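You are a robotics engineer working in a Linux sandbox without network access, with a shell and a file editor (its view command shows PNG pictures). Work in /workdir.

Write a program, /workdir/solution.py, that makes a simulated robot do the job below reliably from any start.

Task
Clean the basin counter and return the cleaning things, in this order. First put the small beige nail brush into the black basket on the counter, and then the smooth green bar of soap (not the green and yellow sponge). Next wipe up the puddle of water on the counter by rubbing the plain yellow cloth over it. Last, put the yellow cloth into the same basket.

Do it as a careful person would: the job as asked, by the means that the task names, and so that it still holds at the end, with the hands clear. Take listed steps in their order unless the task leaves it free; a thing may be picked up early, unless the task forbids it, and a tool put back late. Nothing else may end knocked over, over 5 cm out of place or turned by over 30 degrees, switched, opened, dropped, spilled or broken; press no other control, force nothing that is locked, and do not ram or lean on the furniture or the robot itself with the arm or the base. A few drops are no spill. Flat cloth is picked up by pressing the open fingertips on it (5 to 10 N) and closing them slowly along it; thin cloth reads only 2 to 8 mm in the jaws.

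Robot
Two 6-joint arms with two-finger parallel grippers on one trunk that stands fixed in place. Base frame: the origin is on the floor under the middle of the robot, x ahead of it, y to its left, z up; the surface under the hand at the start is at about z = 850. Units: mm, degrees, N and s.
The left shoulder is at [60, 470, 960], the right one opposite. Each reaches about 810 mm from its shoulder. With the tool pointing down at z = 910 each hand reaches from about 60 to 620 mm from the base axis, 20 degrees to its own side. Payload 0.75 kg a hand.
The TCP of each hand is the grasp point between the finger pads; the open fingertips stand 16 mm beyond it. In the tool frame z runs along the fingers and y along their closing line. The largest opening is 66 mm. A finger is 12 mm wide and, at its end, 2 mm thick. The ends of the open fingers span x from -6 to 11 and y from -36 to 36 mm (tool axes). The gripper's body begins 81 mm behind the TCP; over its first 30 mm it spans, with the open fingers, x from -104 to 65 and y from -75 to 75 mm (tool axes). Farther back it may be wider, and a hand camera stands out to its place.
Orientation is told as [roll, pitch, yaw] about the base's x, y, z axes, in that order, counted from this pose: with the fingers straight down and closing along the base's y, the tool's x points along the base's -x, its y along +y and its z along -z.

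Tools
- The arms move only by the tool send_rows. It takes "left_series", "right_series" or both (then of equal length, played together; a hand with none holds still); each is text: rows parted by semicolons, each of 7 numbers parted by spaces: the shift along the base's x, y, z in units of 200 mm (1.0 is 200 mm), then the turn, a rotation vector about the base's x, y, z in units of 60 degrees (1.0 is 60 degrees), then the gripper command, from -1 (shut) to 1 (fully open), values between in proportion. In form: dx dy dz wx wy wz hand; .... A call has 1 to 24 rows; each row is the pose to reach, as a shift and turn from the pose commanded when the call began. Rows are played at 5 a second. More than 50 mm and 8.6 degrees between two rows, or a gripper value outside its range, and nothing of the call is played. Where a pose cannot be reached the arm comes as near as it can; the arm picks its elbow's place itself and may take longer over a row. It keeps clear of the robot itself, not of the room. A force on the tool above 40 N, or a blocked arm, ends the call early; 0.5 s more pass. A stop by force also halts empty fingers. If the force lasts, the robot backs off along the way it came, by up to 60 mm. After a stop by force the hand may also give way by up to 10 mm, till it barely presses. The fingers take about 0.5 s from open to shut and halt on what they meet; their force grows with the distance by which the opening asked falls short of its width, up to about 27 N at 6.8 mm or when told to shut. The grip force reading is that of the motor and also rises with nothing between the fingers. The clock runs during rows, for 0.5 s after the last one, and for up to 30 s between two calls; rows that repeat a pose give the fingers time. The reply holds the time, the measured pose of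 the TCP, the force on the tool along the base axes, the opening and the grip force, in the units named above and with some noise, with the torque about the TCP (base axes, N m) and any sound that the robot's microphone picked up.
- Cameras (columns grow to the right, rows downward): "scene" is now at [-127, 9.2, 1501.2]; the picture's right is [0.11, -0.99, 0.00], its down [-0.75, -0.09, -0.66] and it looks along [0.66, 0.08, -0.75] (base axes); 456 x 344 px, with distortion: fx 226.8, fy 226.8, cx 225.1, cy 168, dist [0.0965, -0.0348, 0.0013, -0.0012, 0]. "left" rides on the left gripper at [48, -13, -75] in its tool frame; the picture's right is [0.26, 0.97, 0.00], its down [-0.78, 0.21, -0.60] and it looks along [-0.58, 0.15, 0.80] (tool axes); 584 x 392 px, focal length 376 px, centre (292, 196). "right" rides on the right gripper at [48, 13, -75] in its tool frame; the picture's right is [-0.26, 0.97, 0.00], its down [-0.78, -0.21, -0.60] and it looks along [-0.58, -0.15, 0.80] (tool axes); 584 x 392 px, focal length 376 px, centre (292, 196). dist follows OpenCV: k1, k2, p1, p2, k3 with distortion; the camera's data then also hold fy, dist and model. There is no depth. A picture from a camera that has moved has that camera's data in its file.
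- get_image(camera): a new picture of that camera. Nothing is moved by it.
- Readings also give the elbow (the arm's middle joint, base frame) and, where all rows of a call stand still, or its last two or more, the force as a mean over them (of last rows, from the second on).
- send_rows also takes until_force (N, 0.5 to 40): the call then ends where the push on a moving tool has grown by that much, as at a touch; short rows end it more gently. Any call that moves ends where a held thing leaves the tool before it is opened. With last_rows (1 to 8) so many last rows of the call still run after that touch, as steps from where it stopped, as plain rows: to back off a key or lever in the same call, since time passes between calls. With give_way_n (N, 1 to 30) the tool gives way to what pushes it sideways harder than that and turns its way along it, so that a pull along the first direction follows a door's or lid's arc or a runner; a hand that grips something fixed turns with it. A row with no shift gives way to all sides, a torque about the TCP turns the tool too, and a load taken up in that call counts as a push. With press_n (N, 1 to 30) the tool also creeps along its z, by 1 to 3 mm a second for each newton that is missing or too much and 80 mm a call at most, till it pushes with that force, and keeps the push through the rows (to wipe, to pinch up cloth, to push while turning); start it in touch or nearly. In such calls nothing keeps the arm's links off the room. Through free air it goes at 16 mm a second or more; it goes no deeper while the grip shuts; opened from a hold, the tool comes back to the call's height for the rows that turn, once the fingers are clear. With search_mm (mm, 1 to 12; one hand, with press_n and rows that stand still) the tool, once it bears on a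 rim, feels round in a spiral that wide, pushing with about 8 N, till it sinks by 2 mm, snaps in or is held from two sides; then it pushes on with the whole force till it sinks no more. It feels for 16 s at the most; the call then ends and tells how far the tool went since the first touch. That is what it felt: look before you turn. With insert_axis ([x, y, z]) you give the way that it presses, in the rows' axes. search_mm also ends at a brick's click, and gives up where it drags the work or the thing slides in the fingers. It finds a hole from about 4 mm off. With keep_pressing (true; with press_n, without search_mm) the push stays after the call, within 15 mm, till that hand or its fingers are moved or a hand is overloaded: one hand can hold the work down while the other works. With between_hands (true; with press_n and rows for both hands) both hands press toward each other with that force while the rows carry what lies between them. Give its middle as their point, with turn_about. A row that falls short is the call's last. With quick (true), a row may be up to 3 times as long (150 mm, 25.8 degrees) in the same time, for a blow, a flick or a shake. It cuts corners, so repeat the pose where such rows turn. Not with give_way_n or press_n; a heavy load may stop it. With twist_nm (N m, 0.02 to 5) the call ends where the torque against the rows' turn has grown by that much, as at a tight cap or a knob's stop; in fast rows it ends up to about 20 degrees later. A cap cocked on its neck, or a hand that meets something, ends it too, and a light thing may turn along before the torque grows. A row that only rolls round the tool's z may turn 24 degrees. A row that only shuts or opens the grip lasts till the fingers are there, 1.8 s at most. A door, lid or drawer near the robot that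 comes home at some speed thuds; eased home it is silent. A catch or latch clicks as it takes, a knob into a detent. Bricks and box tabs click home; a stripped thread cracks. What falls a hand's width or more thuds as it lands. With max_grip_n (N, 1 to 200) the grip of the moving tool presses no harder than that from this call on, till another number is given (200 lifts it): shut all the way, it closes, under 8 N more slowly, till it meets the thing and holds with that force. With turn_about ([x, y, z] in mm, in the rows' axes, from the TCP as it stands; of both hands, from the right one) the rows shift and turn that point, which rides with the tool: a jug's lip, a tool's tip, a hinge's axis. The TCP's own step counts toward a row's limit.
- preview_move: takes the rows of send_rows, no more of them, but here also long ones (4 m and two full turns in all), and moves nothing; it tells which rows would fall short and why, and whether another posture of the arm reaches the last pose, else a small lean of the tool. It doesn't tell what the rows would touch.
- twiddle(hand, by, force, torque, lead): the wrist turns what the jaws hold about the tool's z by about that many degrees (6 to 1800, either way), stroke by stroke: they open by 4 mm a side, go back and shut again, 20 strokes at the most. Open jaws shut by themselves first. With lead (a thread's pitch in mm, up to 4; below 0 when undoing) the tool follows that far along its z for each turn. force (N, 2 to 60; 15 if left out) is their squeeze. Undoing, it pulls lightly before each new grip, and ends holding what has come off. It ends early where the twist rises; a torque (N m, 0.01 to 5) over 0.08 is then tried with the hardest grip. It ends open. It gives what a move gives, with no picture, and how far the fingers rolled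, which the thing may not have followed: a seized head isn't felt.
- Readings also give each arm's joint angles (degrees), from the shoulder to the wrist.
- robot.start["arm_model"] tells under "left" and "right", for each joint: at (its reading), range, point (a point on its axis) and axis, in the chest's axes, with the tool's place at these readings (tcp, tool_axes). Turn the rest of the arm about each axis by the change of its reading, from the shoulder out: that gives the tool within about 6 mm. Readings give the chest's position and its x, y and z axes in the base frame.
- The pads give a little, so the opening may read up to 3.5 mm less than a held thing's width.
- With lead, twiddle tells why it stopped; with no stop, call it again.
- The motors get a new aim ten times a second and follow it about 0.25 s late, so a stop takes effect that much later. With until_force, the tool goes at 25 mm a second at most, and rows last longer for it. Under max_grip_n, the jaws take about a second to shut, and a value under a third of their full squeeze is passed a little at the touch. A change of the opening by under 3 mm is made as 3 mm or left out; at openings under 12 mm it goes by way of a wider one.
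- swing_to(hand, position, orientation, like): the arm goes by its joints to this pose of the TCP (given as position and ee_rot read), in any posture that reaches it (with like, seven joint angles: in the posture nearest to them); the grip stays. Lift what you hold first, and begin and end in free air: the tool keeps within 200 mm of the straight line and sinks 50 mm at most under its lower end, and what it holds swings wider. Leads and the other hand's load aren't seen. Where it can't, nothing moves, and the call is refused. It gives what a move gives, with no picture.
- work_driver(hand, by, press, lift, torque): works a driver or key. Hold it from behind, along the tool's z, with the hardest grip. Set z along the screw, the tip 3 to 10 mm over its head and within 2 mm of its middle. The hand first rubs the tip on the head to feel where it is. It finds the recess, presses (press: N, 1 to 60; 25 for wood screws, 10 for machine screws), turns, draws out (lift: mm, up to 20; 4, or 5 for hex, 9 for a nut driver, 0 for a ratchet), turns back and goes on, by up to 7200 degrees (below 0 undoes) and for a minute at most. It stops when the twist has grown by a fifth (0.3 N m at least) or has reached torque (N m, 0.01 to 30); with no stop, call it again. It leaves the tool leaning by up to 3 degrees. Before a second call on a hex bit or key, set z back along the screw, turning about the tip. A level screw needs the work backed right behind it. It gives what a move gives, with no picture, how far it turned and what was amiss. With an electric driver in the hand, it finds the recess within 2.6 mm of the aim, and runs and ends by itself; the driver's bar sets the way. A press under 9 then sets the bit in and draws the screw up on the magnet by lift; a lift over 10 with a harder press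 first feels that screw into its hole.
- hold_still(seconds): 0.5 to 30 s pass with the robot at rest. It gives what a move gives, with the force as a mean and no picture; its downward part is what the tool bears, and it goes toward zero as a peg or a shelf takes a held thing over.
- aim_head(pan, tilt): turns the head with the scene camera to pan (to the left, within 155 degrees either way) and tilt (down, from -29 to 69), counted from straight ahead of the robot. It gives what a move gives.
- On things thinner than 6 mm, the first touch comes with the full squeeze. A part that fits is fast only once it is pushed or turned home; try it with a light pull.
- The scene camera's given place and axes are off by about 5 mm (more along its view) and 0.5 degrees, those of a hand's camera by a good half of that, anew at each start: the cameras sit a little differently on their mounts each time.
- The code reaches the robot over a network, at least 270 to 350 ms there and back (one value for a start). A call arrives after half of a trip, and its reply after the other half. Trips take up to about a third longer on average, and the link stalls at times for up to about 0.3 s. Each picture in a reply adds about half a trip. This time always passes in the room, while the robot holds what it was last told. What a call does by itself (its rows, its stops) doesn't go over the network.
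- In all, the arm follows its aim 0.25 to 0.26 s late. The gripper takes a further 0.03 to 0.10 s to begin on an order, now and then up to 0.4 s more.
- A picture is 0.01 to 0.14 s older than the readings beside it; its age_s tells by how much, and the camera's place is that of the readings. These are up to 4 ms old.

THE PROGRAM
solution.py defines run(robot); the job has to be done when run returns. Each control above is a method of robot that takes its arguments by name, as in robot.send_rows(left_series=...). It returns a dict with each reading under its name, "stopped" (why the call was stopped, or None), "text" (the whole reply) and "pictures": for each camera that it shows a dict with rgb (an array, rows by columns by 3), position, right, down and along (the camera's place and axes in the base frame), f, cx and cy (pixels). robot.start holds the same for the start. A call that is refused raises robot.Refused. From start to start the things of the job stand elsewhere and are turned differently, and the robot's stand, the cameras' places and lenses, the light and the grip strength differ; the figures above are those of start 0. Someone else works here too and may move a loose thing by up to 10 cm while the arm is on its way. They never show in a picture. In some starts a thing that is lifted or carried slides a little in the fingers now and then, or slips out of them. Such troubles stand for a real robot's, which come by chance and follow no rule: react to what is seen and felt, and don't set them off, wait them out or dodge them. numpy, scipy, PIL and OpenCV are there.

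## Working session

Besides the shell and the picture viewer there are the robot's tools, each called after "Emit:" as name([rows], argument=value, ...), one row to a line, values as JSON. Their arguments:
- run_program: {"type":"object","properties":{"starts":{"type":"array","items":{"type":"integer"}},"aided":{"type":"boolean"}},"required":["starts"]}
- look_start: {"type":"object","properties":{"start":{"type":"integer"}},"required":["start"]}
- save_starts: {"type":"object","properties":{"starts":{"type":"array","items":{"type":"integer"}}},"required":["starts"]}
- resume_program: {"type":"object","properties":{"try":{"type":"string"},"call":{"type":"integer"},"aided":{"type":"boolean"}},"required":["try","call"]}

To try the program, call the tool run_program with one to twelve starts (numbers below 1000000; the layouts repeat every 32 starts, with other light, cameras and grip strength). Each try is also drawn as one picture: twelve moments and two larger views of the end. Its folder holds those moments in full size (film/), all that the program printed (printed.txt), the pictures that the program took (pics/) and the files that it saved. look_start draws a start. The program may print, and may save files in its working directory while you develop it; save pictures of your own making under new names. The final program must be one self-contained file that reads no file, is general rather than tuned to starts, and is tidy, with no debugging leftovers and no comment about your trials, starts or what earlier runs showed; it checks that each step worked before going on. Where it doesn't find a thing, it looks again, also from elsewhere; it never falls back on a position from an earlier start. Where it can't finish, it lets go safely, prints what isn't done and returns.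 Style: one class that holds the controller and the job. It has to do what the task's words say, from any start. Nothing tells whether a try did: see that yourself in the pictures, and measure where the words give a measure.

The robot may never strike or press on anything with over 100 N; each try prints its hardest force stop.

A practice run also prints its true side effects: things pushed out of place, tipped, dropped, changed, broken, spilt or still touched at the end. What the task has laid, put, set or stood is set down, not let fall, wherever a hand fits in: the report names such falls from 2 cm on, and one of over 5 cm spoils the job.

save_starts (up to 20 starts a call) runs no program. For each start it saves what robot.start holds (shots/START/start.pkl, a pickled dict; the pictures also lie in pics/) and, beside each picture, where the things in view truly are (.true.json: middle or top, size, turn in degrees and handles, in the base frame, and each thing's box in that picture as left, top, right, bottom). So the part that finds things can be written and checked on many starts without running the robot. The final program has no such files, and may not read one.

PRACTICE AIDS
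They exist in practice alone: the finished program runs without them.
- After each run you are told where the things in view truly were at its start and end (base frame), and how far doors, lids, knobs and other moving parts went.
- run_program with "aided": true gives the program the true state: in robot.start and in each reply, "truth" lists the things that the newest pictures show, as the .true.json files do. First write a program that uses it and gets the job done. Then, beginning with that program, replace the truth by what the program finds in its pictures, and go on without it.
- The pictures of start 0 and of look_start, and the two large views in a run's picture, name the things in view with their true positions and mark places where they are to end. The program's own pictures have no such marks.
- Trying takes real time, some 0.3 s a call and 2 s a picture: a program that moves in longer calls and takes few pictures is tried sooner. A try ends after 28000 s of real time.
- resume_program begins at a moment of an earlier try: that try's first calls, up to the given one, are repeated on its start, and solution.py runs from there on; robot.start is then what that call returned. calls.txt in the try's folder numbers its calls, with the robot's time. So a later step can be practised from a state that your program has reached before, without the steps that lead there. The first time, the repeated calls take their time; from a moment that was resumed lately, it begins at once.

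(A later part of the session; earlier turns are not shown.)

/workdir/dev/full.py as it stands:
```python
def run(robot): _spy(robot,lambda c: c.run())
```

View /tmp/m3.png

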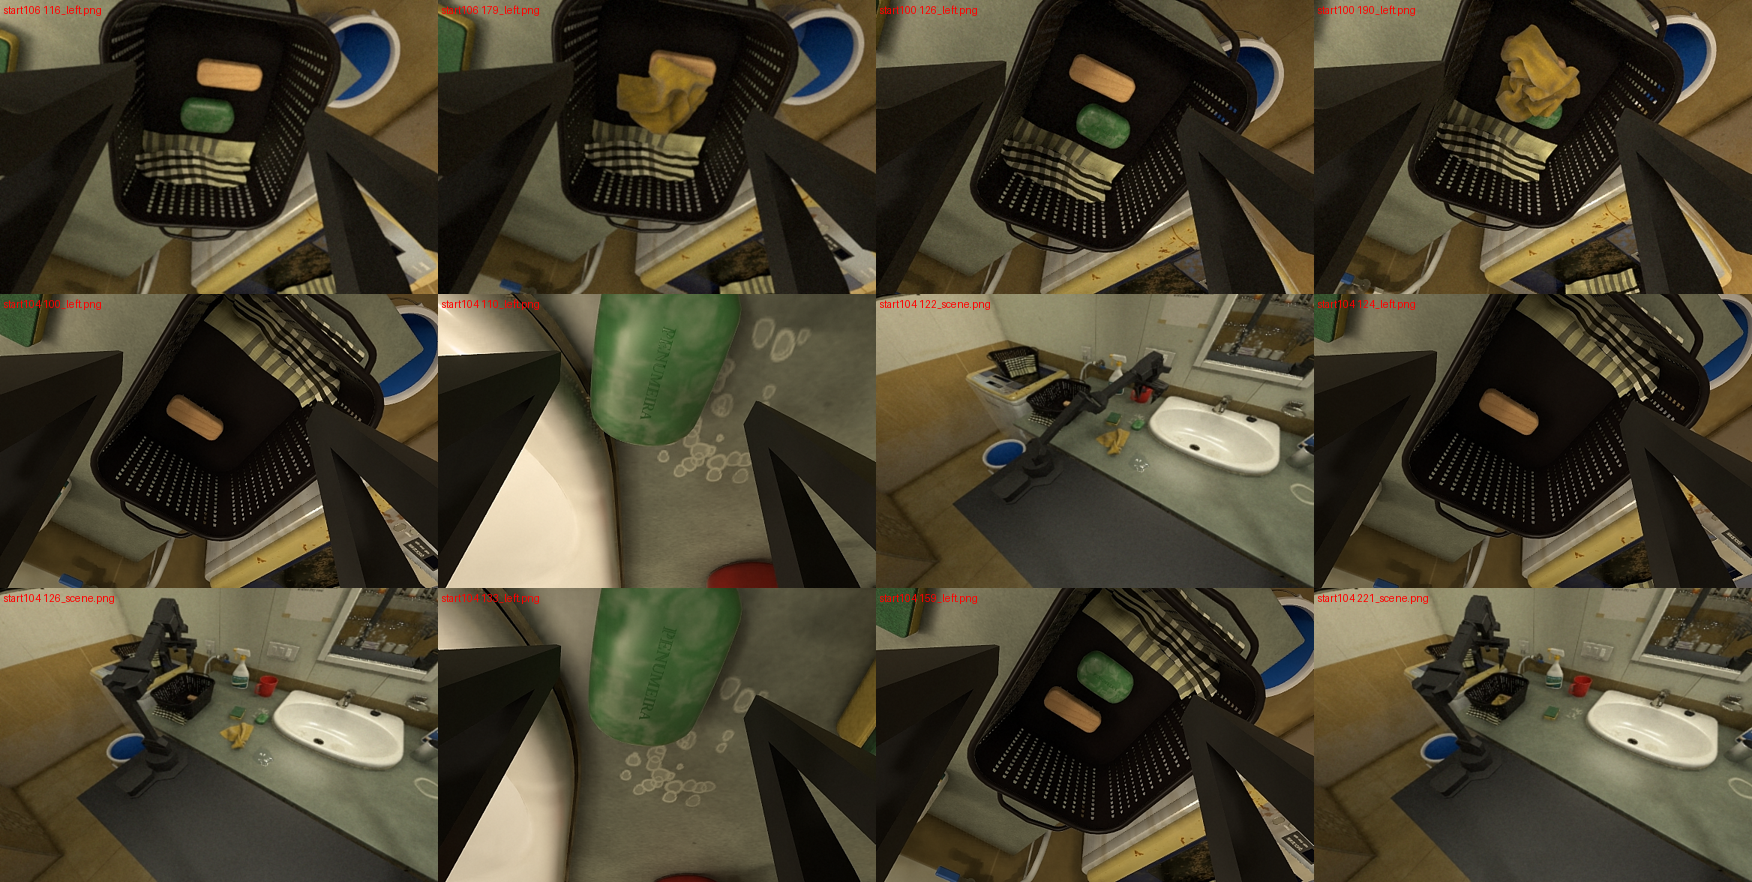

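Emit:
run_program(starts=[112,113,114,115,116,117,118,119,120,121,122,123], aided=false)

```text
start 112: the program ran to its end; ended at 470 s after 251 calls; force stops 0; side effects: none; picture: runs/032_start112/film.png
truly, at the start (base frame, mm): nail brush middle [420.0, 554.0, 867.0], turned -104.0 degrees; bar of soap middle [672.0, 289.0, 865.0], turned -172.0 degrees; yellow duster middle [417.0, 318.0, 865.0], its own corners [[361.0, 311.0, 851.0], [428.0, 320.0, 851.0], [545.0, 297.0, 852.0], [392.0, 418.0, 852.0]], 42% lying open; cleaning basket middle [490.0, 763.0, 923.0], turned -176.0 degrees; sponge middle [580.0, 420.0, 866.0]
truly, at the end (base frame, mm): nail brush middle [420.0, 554.0, 867.0], turned -104.0 degrees; cleaning basket top [490.0, 763.0, 854.0], turned -176.0 degrees; bar of soap middle [672.0, 289.0, 865.0], turned -172.0 degrees; yellow duster middle [417.0, 318.0, 865.0], its own corners [[361.0, 311.0, 851.0], [428.0, 320.0, 851.0], [545.0, 297.0, 852.0], [392.0, 418.0, 852.0]], 42% lying open; cleaning basket middle [490.0, 763.0, 923.0], turned -176.0 degrees
Mishap: the basket is nowhere to be seen.
Mishap: the basket is nowhere to be seen.
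Mishap: the basket is nowhere to be seen.
Mishap: the basket is nowhere to be seen.
Mishap: the basket is nowhere to be seen.
Mishap: the basket is nowhere to be seen.
Mishap: the basket is nowhere to be seen.
Not done: find the basket; put the nail brush into the basket; put the soap into the basket; wipe up the puddle; put the cloth into the basket.

start 113: the program ran to its end; ended at 360 s after 167 calls; force stops 0; side effects: none; picture: runs/032_start113/film.png
truly, at the start (base frame, mm): nail brush middle [260.0, 349.0, 867.0], turned 37.0 degrees; cleaning basket top [400.0, 619.0, 854.0], turned 164.0 degrees; bar of soap middle [576.0, 193.0, 865.0], turned 79.0 degrees; yellow duster middle [367.0, 218.0, 865.0], its own corners [[311.0, 211.0, 851.0], [378.0, 220.0, 851.0], [495.0, 197.0, 852.0], [342.0, 318.0, 852.0]], 42% lying open; cleaning basket middle [400.0, 619.0, 923.0], turned 164.0 degrees; sponge middle [530.0, 320.0, 866.0]
truly, at the end (base frame, mm): nail brush middle [343.0, 608.0, 871.0], turned 74.0 degrees; cleaning basket top [400.0, 619.0, 854.0], turned 164.0 degrees; bar of soap middle [415.0, 599.0, 869.0], turned -106.0 degrees; yellow duster middle [396.0, 623.0, 885.0], its own corners [[365.0, 570.0, 855.0], [438.0, 638.0, 877.0], [398.0, 639.0, 856.0], [316.0, 662.0, 855.0]], 24% lying open; cleaning basket middle [400.0, 619.0, 923.0], turned 164.0 degrees; checked cloth middle [525.0, 569.0, 871.0], its own corners [[431.0, 495.0, 870.0], [501.0, 690.0, 855.0], [531.0, 662.0, 857.0], [452.0, 480.0, 905.0]], 44% lying open
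truly, parts that move: glass spray trigger turns from 0 (shut) to 20 (open) degrees: -0 at the start, -0 to -0 on the way, -0 at the end; top left drawer slides from 0 (shut) to 420 (open) mm: 0 at the start, 0 to 0 on the way, 0 at the end; fan switch turns from 8 (shut) to -8 (open) degrees: 8 at the start, 8 to 8 on the way, 8 at the end; mirror light switch turns from 8 (shut) to -8 (open) degrees: -8 at the start, -8 to -8 on the way, -8 at the end; room light switch turns from 8 (shut) to -8 (open) degrees: -8 at the start, -8 to -8 on the way, -8 at the end; left cupboard door turns from 0 (shut) to 100 (open) degrees: 0 at the start, 0 to 0 on the way, 0 at the end
All done.

start 114: the program ran to its end; ended at 328 s after 157 calls; force stops 0; side effects: none; picture: runs/032_start114/film.png
truly, at the start (base frame, mm): nail brush middle [321.0, 393.0, 867.0], turned -35.0 degrees; bar of soap middle [606.0, 234.0, 865.0], turned -60.0 degrees; yellow duster middle [417.0, 268.0, 865.0], its own corners [[361.0, 261.0, 851.0], [428.0, 270.0, 851.0], [545.0, 247.0, 852.0], [392.0, 368.0, 852.0]], 42% lying open; cleaning basket middle [412.0, 656.0, 923.0], turned -87.0 degrees
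truly, at the end (base frame, mm): nail brush middle [404.0, 603.0, 871.0], turned 2.0 degrees; bar of soap middle [407.0, 675.0, 869.0], turned 3.0 degrees; yellow duster middle [424.0, 649.0, 889.0], its own corners [[466.0, 615.0, 855.0], [388.0, 618.0, 859.0], [426.0, 707.0, 866.0], [362.0, 633.0, 873.0]], 24% lying open; cleaning basket middle [412.0, 656.0, 923.0], turned -87.0 degrees; checked cloth middle [419.0, 790.0, 871.0], its own corners [[519.0, 725.0, 867.0], [312.0, 729.0, 855.0], [329.0, 767.0, 859.0], [526.0, 750.0, 905.0]], 44% lying open
truly, parts that move: glass spray trigger turns from 0 (shut) to 20 (open) degrees: -0 at the start, -0 to -0 on the way, -0 at the end; top left drawer slides from 0 (shut) to 420 (open) mm: 0 at the start, 0 to 0 on the way, 0 at the end; fan switch turns from 8 (shut) to -8 (open) degrees: 8 at the start, 8 to 8 on the way, 8 at the end; mirror light switch turns from 8 (shut) to -8 (open) degrees: -8 at the start, -8 to -8 on the way, -8 at the end; room light switch turns from 8 (shut) to -8 (open) degrees: -8 at the start, -8 to -8 on the way, -8 at the end; left cupboard door turns from 0 (shut) to 100 (open) degrees: 0 at the start, 0 to 0 on the way, 0 at the end
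All done.

start 115: the program ran to its end; ended at 332 s after 154 calls; force stops 0; side effects: none; picture: runs/032_start115/film.png
truly, at the start (base frame, mm): nail brush middle [359.0, 392.0, 867.0], turned -50.0 degrees; bar of soap middle [582.0, 243.0, 865.0], turned 51.0 degrees; yellow duster middle [417.0, 267.0, 865.0], its own corners [[362.0, 262.0, 851.0], [428.0, 270.0, 851.0], [545.0, 247.0, 852.0], [391.0, 364.0, 851.0]], 41% lying open; cleaning basket middle [401.0, 641.0, 923.0], turned 162.0 degrees; sponge middle [580.0, 370.0, 866.0]
truly, at the end (base frame, mm): nail brush middle [344.0, 637.0, 871.0], turned 77.0 degrees; bar of soap middle [417.0, 638.0, 869.0], turned 70.0 degrees; yellow duster middle [381.0, 624.0, 894.0], its own corners [[330.0, 613.0, 889.0], [388.0, 656.0, 864.0], [393.0, 597.0, 855.0], [352.0, 676.0, 889.0]], 23% lying open; cleaning basket middle [401.0, 641.0, 923.0], turned 162.0 degrees; checked cloth middle [525.0, 588.0, 871.0], its own corners [[428.0, 517.0, 867.0], [504.0, 710.0, 855.0], [533.0, 681.0, 858.0], [450.0, 501.0, 904.0]], 44% lying open
truly, parts that move: top left drawer slides from 0 (shut) to 420 (open) mm: 0 at the start, 0 to 0 on the way, 0 at the end; fan switch turns from 8 (shut) to -8 (open) degrees: 8 at the start, 8 to 8 on the way, 8 at the end; mirror light switch turns from 8 (shut) to -8 (open) degrees: -8 at the start, -8 to -8 on the way, -8 at the end; room light switch turns from 8 (shut) to -8 (open) degrees: -8 at the start, -8 to -8 on the way, -8 at the end; left cupboard door turns from 0 (shut) to 100 (open) degrees: 0 at the start, 0 to 0 on the way, 0 at the end
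All done.

start 116: the program ran to its end; ended at 372 s after 171 calls; force stops 0; side effects: none; picture: runs/032_start116/film.png
truly, at the start (base frame, mm): nail brush middle [390.0, 469.0, 867.0], turned 2.0 degrees; cleaning basket top [396.0, 659.0, 854.0], turned -177.0 degrees; bar of soap middle [592.0, 260.0, 865.0], turned 143.0 degrees; yellow duster middle [367.0, 268.0, 865.0], its own corners [[311.0, 261.0, 851.0], [378.0, 270.0, 851.0], [495.0, 247.0, 852.0], [342.0, 368.0, 852.0]], 42% lying open; cleaning basket middle [396.0, 659.0, 923.0], turned -177.0 degrees; sponge middle [530.0, 370.0, 866.0]
truly, at the end (base frame, mm): nail brush middle [347.0, 629.0, 871.0], turned 94.0 degrees; cleaning basket top [396.0, 659.0, 854.0], turned -177.0 degrees; bar of soap middle [411.0, 676.0, 869.0], turned -88.0 degrees; yellow duster middle [399.0, 658.0, 886.0], its own corners [[362.0, 637.0, 864.0], [422.0, 650.0, 889.0], [384.0, 713.0, 876.0], [345.0, 691.0, 856.0]], 22% lying open; cleaning basket middle [396.0, 659.0, 923.0], turned -177.0 degrees; checked cloth middle [531.0, 653.0, 870.0], its own corners [[468.0, 553.0, 863.0], [467.0, 760.0, 855.0], [504.0, 743.0, 859.0], [491.0, 546.0, 904.0]], 44% lying open
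truly, parts that move: top left drawer slides from 0 (shut) to 420 (open) mm: 0 at the start, 0 to 0 on the way, 0 at the end; fan switch turns from 8 (shut) to -8 (open) degrees: 8 at the start, 8 to 8 on the way, 8 at the end; mirror light switch turns from 8 (shut) to -8 (open) degrees: -8 at the start, -8 to -8 on the way, -8 at the end; room light switch turns from 8 (shut) to -8 (open) degrees: -8 at the start, -8 to -8 on the way, -8 at the end; basin tap turns from 0 (shut) to 90 (open) degrees: 0 at the start, 0 to 0 on the way, 0 at the end; left cupboard door turns from 0 (shut) to 100 (open) degrees: 0 at the start, 0 to 0 on the way, 0 at the end
All done.

start 117: the program ran to its end; ended at 331 s after 156 calls; force stops 0; side effects: none; picture: runs/032_start117/film.png
truly, at the start (base frame, mm): nail brush middle [455.0, 464.0, 867.0], turned -10.0 degrees; bar of soap middle [627.0, 305.0, 865.0], turned 40.0 degrees; yellow duster middle [417.0, 318.0, 865.0], its own corners [[361.0, 311.0, 851.0], [428.0, 320.0, 851.0], [545.0, 297.0, 852.0], [392.0, 418.0, 852.0]], 42% lying open; cleaning basket middle [492.0, 709.0, 923.0], turned -152.0 degrees
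truly, at the end (base frame, mm): nail brush middle [428.0, 676.0, 871.0], turned 26.0 degrees; bar of soap middle [528.0, 695.0, 869.0], turned 116.0 degrees; yellow duster middle [472.0, 704.0, 884.0], its own corners [[427.0, 645.0, 855.0], [466.0, 707.0, 884.0], [516.0, 738.0, 869.0], [419.0, 697.0, 888.0]], 22% lying open; cleaning basket middle [492.0, 709.0, 923.0], turned -153.0 degrees; sponge middle [580.0, 420.0, 866.0]; checked cloth middle [617.0, 759.0, 871.0], its own corners [[599.0, 641.0, 867.0], [516.0, 830.0, 855.0], [559.0, 827.0, 859.0], [625.0, 645.0, 904.0]], 44% lying open
truly, parts that move: top left drawer slides from 0 (shut) to 420 (open) mm: 0 at the start, 0 to 0 on the way, 0 at the end; fan switch turns from 8 (shut) to -8 (open) degrees: 8 at the start, 8 to 8 on the way, 8 at the end; mirror light switch turns from 8 (shut) to -8 (open) degrees: -8 at the start, -8 to -8 on the way, -8 at the end; room light switch turns from 8 (shut) to -8 (open) degrees: -8 at the start, -8 to -8 on the way, -8 at the end; washer water valve turns from 0 (shut) to 90 (open) degrees: -0 at the start, -0 to -0 on the way, -0 at the end; left cupboard door turns from 0 (shut) to 100 (open) degrees: 0 at the start, 0 to 0 on the way, 0 at the end
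All done.

start 118: the program ran to its end; ended at 342 s after 159 calls; force stops 0; side effects: none; picture: runs/032_start118/film.png
truly, at the start (base frame, mm): nail brush middle [375.0, 427.0, 867.0], turned 14.0 degrees; bar of soap middle [522.0, 232.0, 865.0], turned -95.0 degrees; yellow duster middle [367.0, 270.0, 865.0], its own corners [[312.0, 261.0, 851.0], [379.0, 271.0, 851.0], [496.0, 248.0, 852.0], [338.0, 370.0, 851.0]], 43% lying open; cleaning basket middle [449.0, 692.0, 923.0], turned -21.0 degrees; sponge middle [530.0, 370.0, 866.0]
truly, at the end (base frame, mm): nail brush middle [486.0, 652.0, 871.0], turned 67.0 degrees; bar of soap middle [419.0, 680.0, 869.0], turned 69.0 degrees; yellow duster middle [423.0, 706.0, 883.0], its own corners [[440.0, 643.0, 879.0], [457.0, 716.0, 868.0], [457.0, 708.0, 857.0], [375.0, 634.0, 855.0]], 22% lying open; cleaning basket middle [449.0, 692.0, 923.0], turned -21.0 degrees; checked cloth middle [328.0, 752.0, 870.0], its own corners [[428.0, 818.0, 868.0], [342.0, 629.0, 855.0], [314.0, 660.0, 858.0], [408.0, 834.0, 904.0]], 44% lying open; sponge middle [530.0, 370.0, 866.0]
truly, parts that move: top left drawer slides from 0 (shut) to 420 (open) mm: 0 at the start, 0 to 0 on the way, 0 at the end; washer water valve turns from 0 (shut) to 90 (open) degrees: -0 at the start, -0 to -0 on the way, -0 at the end; fan switch turns from 8 (shut) to -8 (open) degrees: 8 at the start, 8 to 8 on the way, 8 at the end; mirror light switch turns from 8 (shut) to -8 (open) degrees: -8 at the start, -8 to -8 on the way, -8 at the end; room light switch turns from 8 (shut) to -8 (open) degrees: -8 at the start, -8 to -8 on the way, -8 at the end; left cupboard door turns from 0 (shut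) to 100 (open) degrees: 0 at the start, 0 to 0 on the way, 0 at the end
All done.

start 119: the program ran to its end; ended at 342 s after 156 calls; force stops 0; side effects: none; picture: runs/032_start119/film.png
truly, at the start (base frame, mm): nail brush middle [428.0, 347.0, 867.0], turned -8.0 degrees; bar of soap middle [576.0, 203.0, 865.0], turned 105.0 degrees; yellow duster middle [417.0, 218.0, 865.0], its own corners [[361.0, 211.0, 851.0], [428.0, 220.0, 851.0], [545.0, 197.0, 852.0], [392.0, 318.0, 852.0]], 42% lying open; cleaning basket middle [402.0, 659.0, 923.0], turned -178.0 degrees
truly, at the end (base frame, mm): nail brush middle [348.0, 646.0, 871.0], turned 92.0 degrees; cleaning basket top [399.0, 657.0, 854.0], turned -178.0 degrees; bar of soap middle [429.0, 646.0, 869.0], turned -89.0 degrees; yellow duster middle [402.0, 672.0, 882.0], its own corners [[391.0, 655.0, 856.0], [423.0, 661.0, 887.0], [400.0, 667.0, 860.0], [310.0, 677.0, 861.0]], 27% lying open; cleaning basket middle [399.0, 657.0, 923.0], turned -178.0 degrees; checked cloth middle [534.0, 648.0, 871.0], its own corners [[466.0, 549.0, 867.0], [475.0, 756.0, 855.0], [512.0, 739.0, 859.0], [491.0, 542.0, 903.0]], 44% lying open
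truly, parts that move: top left drawer slides from 0 (shut) to 420 (open) mm: 0 at the start, 0 to 0 on the way, 0 at the end; fan switch turns from 8 (shut) to -8 (open) degrees: 8 at the start, 8 to 8 on the way, 8 at the end; mirror light switch turns from 8 (shut) to -8 (open) degrees: -8 at the start, -8 to -8 on the way, -8 at the end; room light switch turns from 8 (shut) to -8 (open) degrees: -8 at the start, -8 to -8 on the way, -8 at the end; left cupboard door turns from 0 (shut) to 100 (open) degrees: 0 at the start, 0 to 0 on the way, 0 at the end
All done.

start 120: the program ran to its end; ended at 336 s after 155 calls; force stops 0; side effects: none; picture: runs/032_start120/film.png
truly, at the start (base frame, mm): nail brush middle [476.0, 348.0, 867.0], turned 151.0 degrees; cleaning basket top [439.0, 546.0, 854.0], turned -177.0 degrees; bar of soap middle [614.0, 203.0, 865.0], turned 56.0 degrees; yellow duster middle [466.0, 220.0, 865.0], its own corners [[407.0, 212.0, 851.0], [479.0, 220.0, 851.0], [580.0, 201.0, 877.0], [439.0, 322.0, 851.0]], 43% lying open; cleaning basket middle [439.0, 546.0, 923.0], turned -177.0 degrees
truly, at the end (base frame, mm): nail brush middle [372.0, 529.0, 871.0], turned -176.0 degrees; cleaning basket top [439.0, 546.0, 854.0], turned -177.0 degrees; bar of soap middle [456.0, 580.0, 869.0], turned 95.0 degrees; yellow duster middle [425.0, 539.0, 890.0], its own corners [[370.0, 514.0, 855.0], [407.0, 567.0, 883.0], [465.0, 529.0, 868.0], [392.0, 565.0, 855.0]], 22% lying open; cleaning basket middle [439.0, 546.0, 923.0], turned -177.0 degrees; checked cloth middle [574.0, 539.0, 871.0], its own corners [[509.0, 439.0, 868.0], [512.0, 646.0, 855.0], [550.0, 630.0, 859.0], [534.0, 432.0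, 904.0]], 43% lying open
truly, parts that move: top left drawer slides from 0 (shut) to 420 (open) mm: 0 at the start, 0 to 0 on the way, 0 at the end; left cupboard door turns from 0 (shut) to 100 (open) degrees: 0 at the start, 0 to 0 on the way, 0 at the end
All done.

start 121: the program ran to its end; ended at 336 s after 156 calls; force stops 0; side effects: none; picture: runs/032_start121/film.png
truly, at the start (base frame, mm): nail brush middle [324.0, 413.0, 867.0], turned -80.0 degrees; cleaning basket top [438.0, 676.0, 854.0], turned 88.0 degrees; bar of soap middle [627.0, 250.0, 865.0], turned -80.0 degrees; yellow duster middle [367.0, 268.0, 865.0], its own corners [[311.0, 261.0, 851.0], [378.0, 270.0, 851.0], [495.0, 247.0, 852.0], [342.0, 368.0, 852.0]], 42% lying open; cleaning basket middle [438.0, 676.0, 923.0], turned 88.0 degrees; sponge middle [530.0, 370.0, 866.0]; checked cloth middle [419.0, 543.0, 871.0], its own corners [[326.0, 616.0, 867.0], [531.0, 595.0, 855.0], [511.0, 559.0, 859.0], [316.0, 592.0, 905.0]], 44% lying open
truly, at the end (base frame, mm): nail brush middle [429.0, 724.0, 871.0], turned -3.0 degrees; bar of soap middle [462.0, 652.0, 869.0], turned -3.0 degrees; yellow duster middle [438.0, 663.0, 888.0], its own corners [[403.0, 643.0, 861.0], [469.0, 690.0, 857.0], [491.0, 676.0, 882.0], [394.0, 663.0, 858.0]], 19% lying open; cleaning basket middle [438.0, 676.0, 923.0], turned 88.0 degrees; checked cloth middle [419.0, 543.0, 871.0], its own corners [[326.0, 616.0, 867.0], [531.0, 595.0, 855.0], [511.0, 559.0, 859.0], [316.0, 592.0, 905.0]], 44% lying open; sponge middle [530.0, 370.0, 866.0]
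truly, parts that move: top left drawer slides from 0 (shut) to 420 (open) mm: 0 at the start, 0 to 0 on the way, 0 at the end; fan switch turns from 8 (shut) to -8 (open) degrees: 8 at the start, 8 to 8 on the way, 8 at the end; mirror light switch turns from 8 (shut) to -8 (open) degrees: -8 at the start, -8 to -8 on the way, -8 at the end; room light switch turns from 8 (shut) to -8 (open) degrees: -8 at the start, -8 to -8 on the way, -8 at the end; basin tap turns from 0 (shut) to 90 (open) degrees: 0 at the start, 0 to 0 on the way, 0 at the end; washer water valve turns from 0 (shut) to 90 (open) degrees: -0 at the start, -0 to -0 on the way, -0 at the end; left cupboard door turns from 0 (shut) to 100 (open) degrees: 0 at the start, 0 to 0 on the way, 0 at the end
All done.

start 122: the program ran to its end; ended at 328 s after 157 calls; force stops 0; side effects: none; picture: runs/032_start122/film.png
truly, at the start (base frame, mm): nail brush middle [460.0, 431.0, 867.0], turned 145.0 degrees; cleaning basket top [403.0, 665.0, 854.0], turned -179.0 degrees; bar of soap middle [632.0, 234.0, 865.0], turned -120.0 degrees; yellow duster middle [417.0, 268.0, 865.0], its own corners [[361.0, 261.0, 851.0], [428.0, 270.0, 851.0], [545.0, 247.0, 852.0], [392.0, 368.0, 852.0]], 42% lying open; cleaning basket middle [403.0, 665.0, 923.0], turned -179.0 degrees; sponge middle [580.0, 370.0, 866.0]
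truly, at the end (base frame, mm): nail brush middle [352.0, 653.0, 871.0], turned -89.0 degrees; bar of soap middle [430.0, 686.0, 869.0], turned -91.0 degrees; yellow duster middle [387.0, 656.0, 894.0], its own corners [[339.0, 623.0, 891.0], [325.0, 689.0, 893.0], [424.0, 638.0, 855.0], [394.0, 733.0, 874.0]], 26% lying open; cleaning basket middle [403.0, 665.0, 923.0], turned -179.0 degrees; checked cloth middle [538.0, 653.0, 871.0], its own corners [[468.0, 555.0, 868.0], [481.0, 763.0, 855.0], [516.0, 745.0, 859.0], [493.0, 548.0, 904.0]], 44% lying open
truly, parts that move: top left drawer slides from 0 (shut) to 420 (open) mm: 0 at the start, 0 to 0 on the way, 0 at the end; fan switch turns from 8 (shut) to -8 (open) degrees: 8 at the start, 8 to 8 on the way, 8 at the end; basin tap turns from 0 (shut) to 90 (open) degrees: 0 at the start, 0 to 0 on the way, 0 at the end; mirror light switch turns from 8 (shut) to -8 (open) degrees: -8 at the start, -8 to -8 on the way, -8 at the end; room light switch turns from 8 (shut) to -8 (open) degrees: -8 at the start, -8 to -8 on the way, -8 at the end; left cupboard door turns from 0 (shut) to 100 (open) degrees: 0 at the start, 0 to 0 on the way, 0 at the end
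All done.

start 123: the program ran to its end; ended at 334 s after 155 calls; force stops 0; side effects: none; picture: runs/032_start123/film.png
truly, at the start (base frame, mm): nail brush middle [315.0, 417.0, 867.0], turned -166.0 degrees; bar of soap middle [611.0, 248.0, 865.0], turned 117.0 degrees; yellow duster middle [367.0, 268.0, 865.0], its own corners [[311.0, 261.0, 851.0], [378.0, 270.0, 851.0], [495.0, 247.0, 852.0], [342.0, 368.0, 852.0]], 42% lying open; cleaning basket middle [436.0, 662.0, 923.0], turned -156.0 degrees; sponge middle [530.0, 370.0, 866.0]
truly, at the end (base frame, mm): nail brush middle [390.0, 641.0, 871.0], turned -66.0 degrees; bar of soap middle [457.0, 658.0, 869.0], turned -157.0 degrees; yellow duster middle [443.0, 639.0, 883.0], its own corners [[412.0, 572.0, 856.0], [410.0, 659.0, 885.0], [480.0, 678.0, 887.0], [374.0, 656.0, 892.0]], 25% lying open; cleaning basket middle [436.0, 662.0, 923.0], turned -156.0 degrees; checked cloth middle [564.0, 704.0, 871.0], its own corners [[538.0, 587.0, 866.0], [468.0, 782.0, 855.0], [509.0, 777.0, 858.0], [565.0, 590.0, 903.0]], 44% lying open; sponge middle [530.0, 370.0, 866.0]
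truly, parts that move: top left drawer slides from 0 (shut) to 420 (open) mm: 0 at the start, 0 to 0 on the way, 0 at the end; fan switch turns from 8 (shut) to -8 (open) degrees: 8 at the start, 8 to 8 on the way, 8 at the end; mirror light switch turns from 8 (shut) to -8 (open) degrees: -8 at the start, -8 to -8 on the way, -8 at the end; room light switch turns from 8 (shut) to -8 (open) degrees: -8 at the start, -8 to -8 on the way, -8 at the end; basin tap turns from 0 (shut) to 90 (open) degrees: 0 at the start, 0 to 0 on the way, 0 at the end; washer water valve turns from 0 (shut) to 90 (open) degrees: -0 at the start, -0 to -0 on the way, -0 at the end; left cupboard door turns from 0 (shut) to 100 (open) degrees: 0 at the start, 0 to 0 on the way, 0 at the end
All done.
```

```bash
cd /workdir; ls src dev; wc -l src/*; cat dev/final.sh dev/build.sh; ls runs/032_start112/pics/*.png | xargs -n1 basename | tr '\n' ' '; md5sum solution.py
```

```text
dev:
a.txt
b.txt
ba.py
ba2.py
brief.sh
build.sh
chk.py
col.py
core.py
creep.py
drop.py
drop2.py
drop3.py
e21.py
e22.py
e23.py
e24.py
e25.py
e26.py
e27.py
e28.py
e29.py
e30.py
e31.py
e32.py
e33.py
e34.py
e35.py
edit.py
exp1.py
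exp2.py
exp3.py
exp4.py
final.sh
final_check.py
forceslide.py
fr2.py
fric.py
full.py
grasps.py
hooks.py
kin.py
m1.png
m2.png
montage.py
moved.py
mv.sh
offline.py
probe_base.py
pud.py
push.py
rows.pkl
sfm.py
show.py
t1.py
t10.py
t11.py
t12.py
t13.py
t14.py
t2.py
t21.py
t22.py
t23.py
t24.py
t25.py
t26.py
t27.py
t28.py
t29.pkl
t29.py
t3.py
t30.py
t31.py
t32.py
t33.py
t34.py
t35.py
t4.py
t5.py
t6.py
t7.py
t8.py
t9.py

src:
10_head.py
20_const.py
30_init.py
40_kin.py
50_move.py
60_view.py
70_calib.py
80_find.py
85_plan.py
88_act.py
89_wipe.py
90_job.py
   20 src/10_head.py
   61 src/20_const.py
   21 src/30_init.py
   79 src/40_kin.py
  106 src/50_move.py
  109 src/60_view.py
   79 src/70_calib.py
  248 src/80_find.py
  181 src/85_plan.py
  244 src/88_act.py
   67 src/89_wipe.py
   56 src/90_job.py
 1271 total
cd /workdir; { cat src/*.py | grep -v -e '^ *self\.note(' -e '# DEV$'; printf '\n\ndef run(robot):\n    CounterCleaner(robot).run()\n'; } | cat -s | python -c "
import sys,re
s=sys.stdin.read()
s=re.sub(r'\n+(class |def run\(robot)',r'\n\n\n\1',s)
sys.stdout.write(s)" > ${1:-solution.py}
cd /workdir; cat src/*.py dev/hooks.py ${1:-dev/full.py} > solution.py; python -c "import solution"
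000_left.png 000_right.png 000_scene.png 003_left.png 006_left.png 008_left.png 011_left.png 013_left.png 016_left.png 018_left.png 021_left.png 023_left.png 026_left.png 027_scene.png 029_left.png 033_right.png 036_scene.png 038_left.png 041_scene.png 044_left.png 046_scene.png 048_left.png 051_scene.png 053_left.png 056_left.png 058_left.png 061_left.png 063_left.png 066_left.png 068_left.png 071_left.png 073_left.png 076_left.png 077_scene.png 079_left.png 082_scene.png 084_left.png 087_scene.png 089_left.png 091_scene.png 093_left.png 095_left.png 098_left.png 100_left.png 103_left.png 105_left.png 107_left.png 110_left.png 112_left.png 113_scene.png 115_left.png 117_scene.png 119_left.png 121_scene.png 123_left.png 125_scene.png 127_left.png 129_left.png 132_left.png 134_left.png 136_left.png 138_left.png 141_left.png 143_left.png 145_left.png 146_scene.png 148_left.png 150_scene.png 152_left.png 154_scene.png 156_left.png 158_scene.png 160_left.png 162_left.png 164_left.png 167_left.png 169_left.png 171_left.png 173_left.png 176_left.png 178_left.png 180_left.png 181_scene.png 183_left.png 185_scene.png 187_left.png 189_scene.png 191_left.png 193_scene.png 195_left.png 197_left.png 199_left.png 201_left.png 204_left.png 206_left.png 208_left.png 210_left.png 212_left.png 213_scene.png 215_left.png 217_scene.png 219_left.png 221_scene.png 223_left.png 225_scene.png 227_left.png 229_left.png 231_left.png 233_left.png 235_left.png 238_left.png 240_left.png 242_left.png 244_left.png 245_scene.png 247_left.png 249_scene.png 251_left.png 253_scene.png 255_left.png 257_scene.png 259_left.png 261_left.png 263_left.png 265_left.png 267_left.png 269_left.png 272_left.png 274_left.png 276_left.png 278_left.png 9e6e21ef86a11456b0f63d6499ae2367  solution.py
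```

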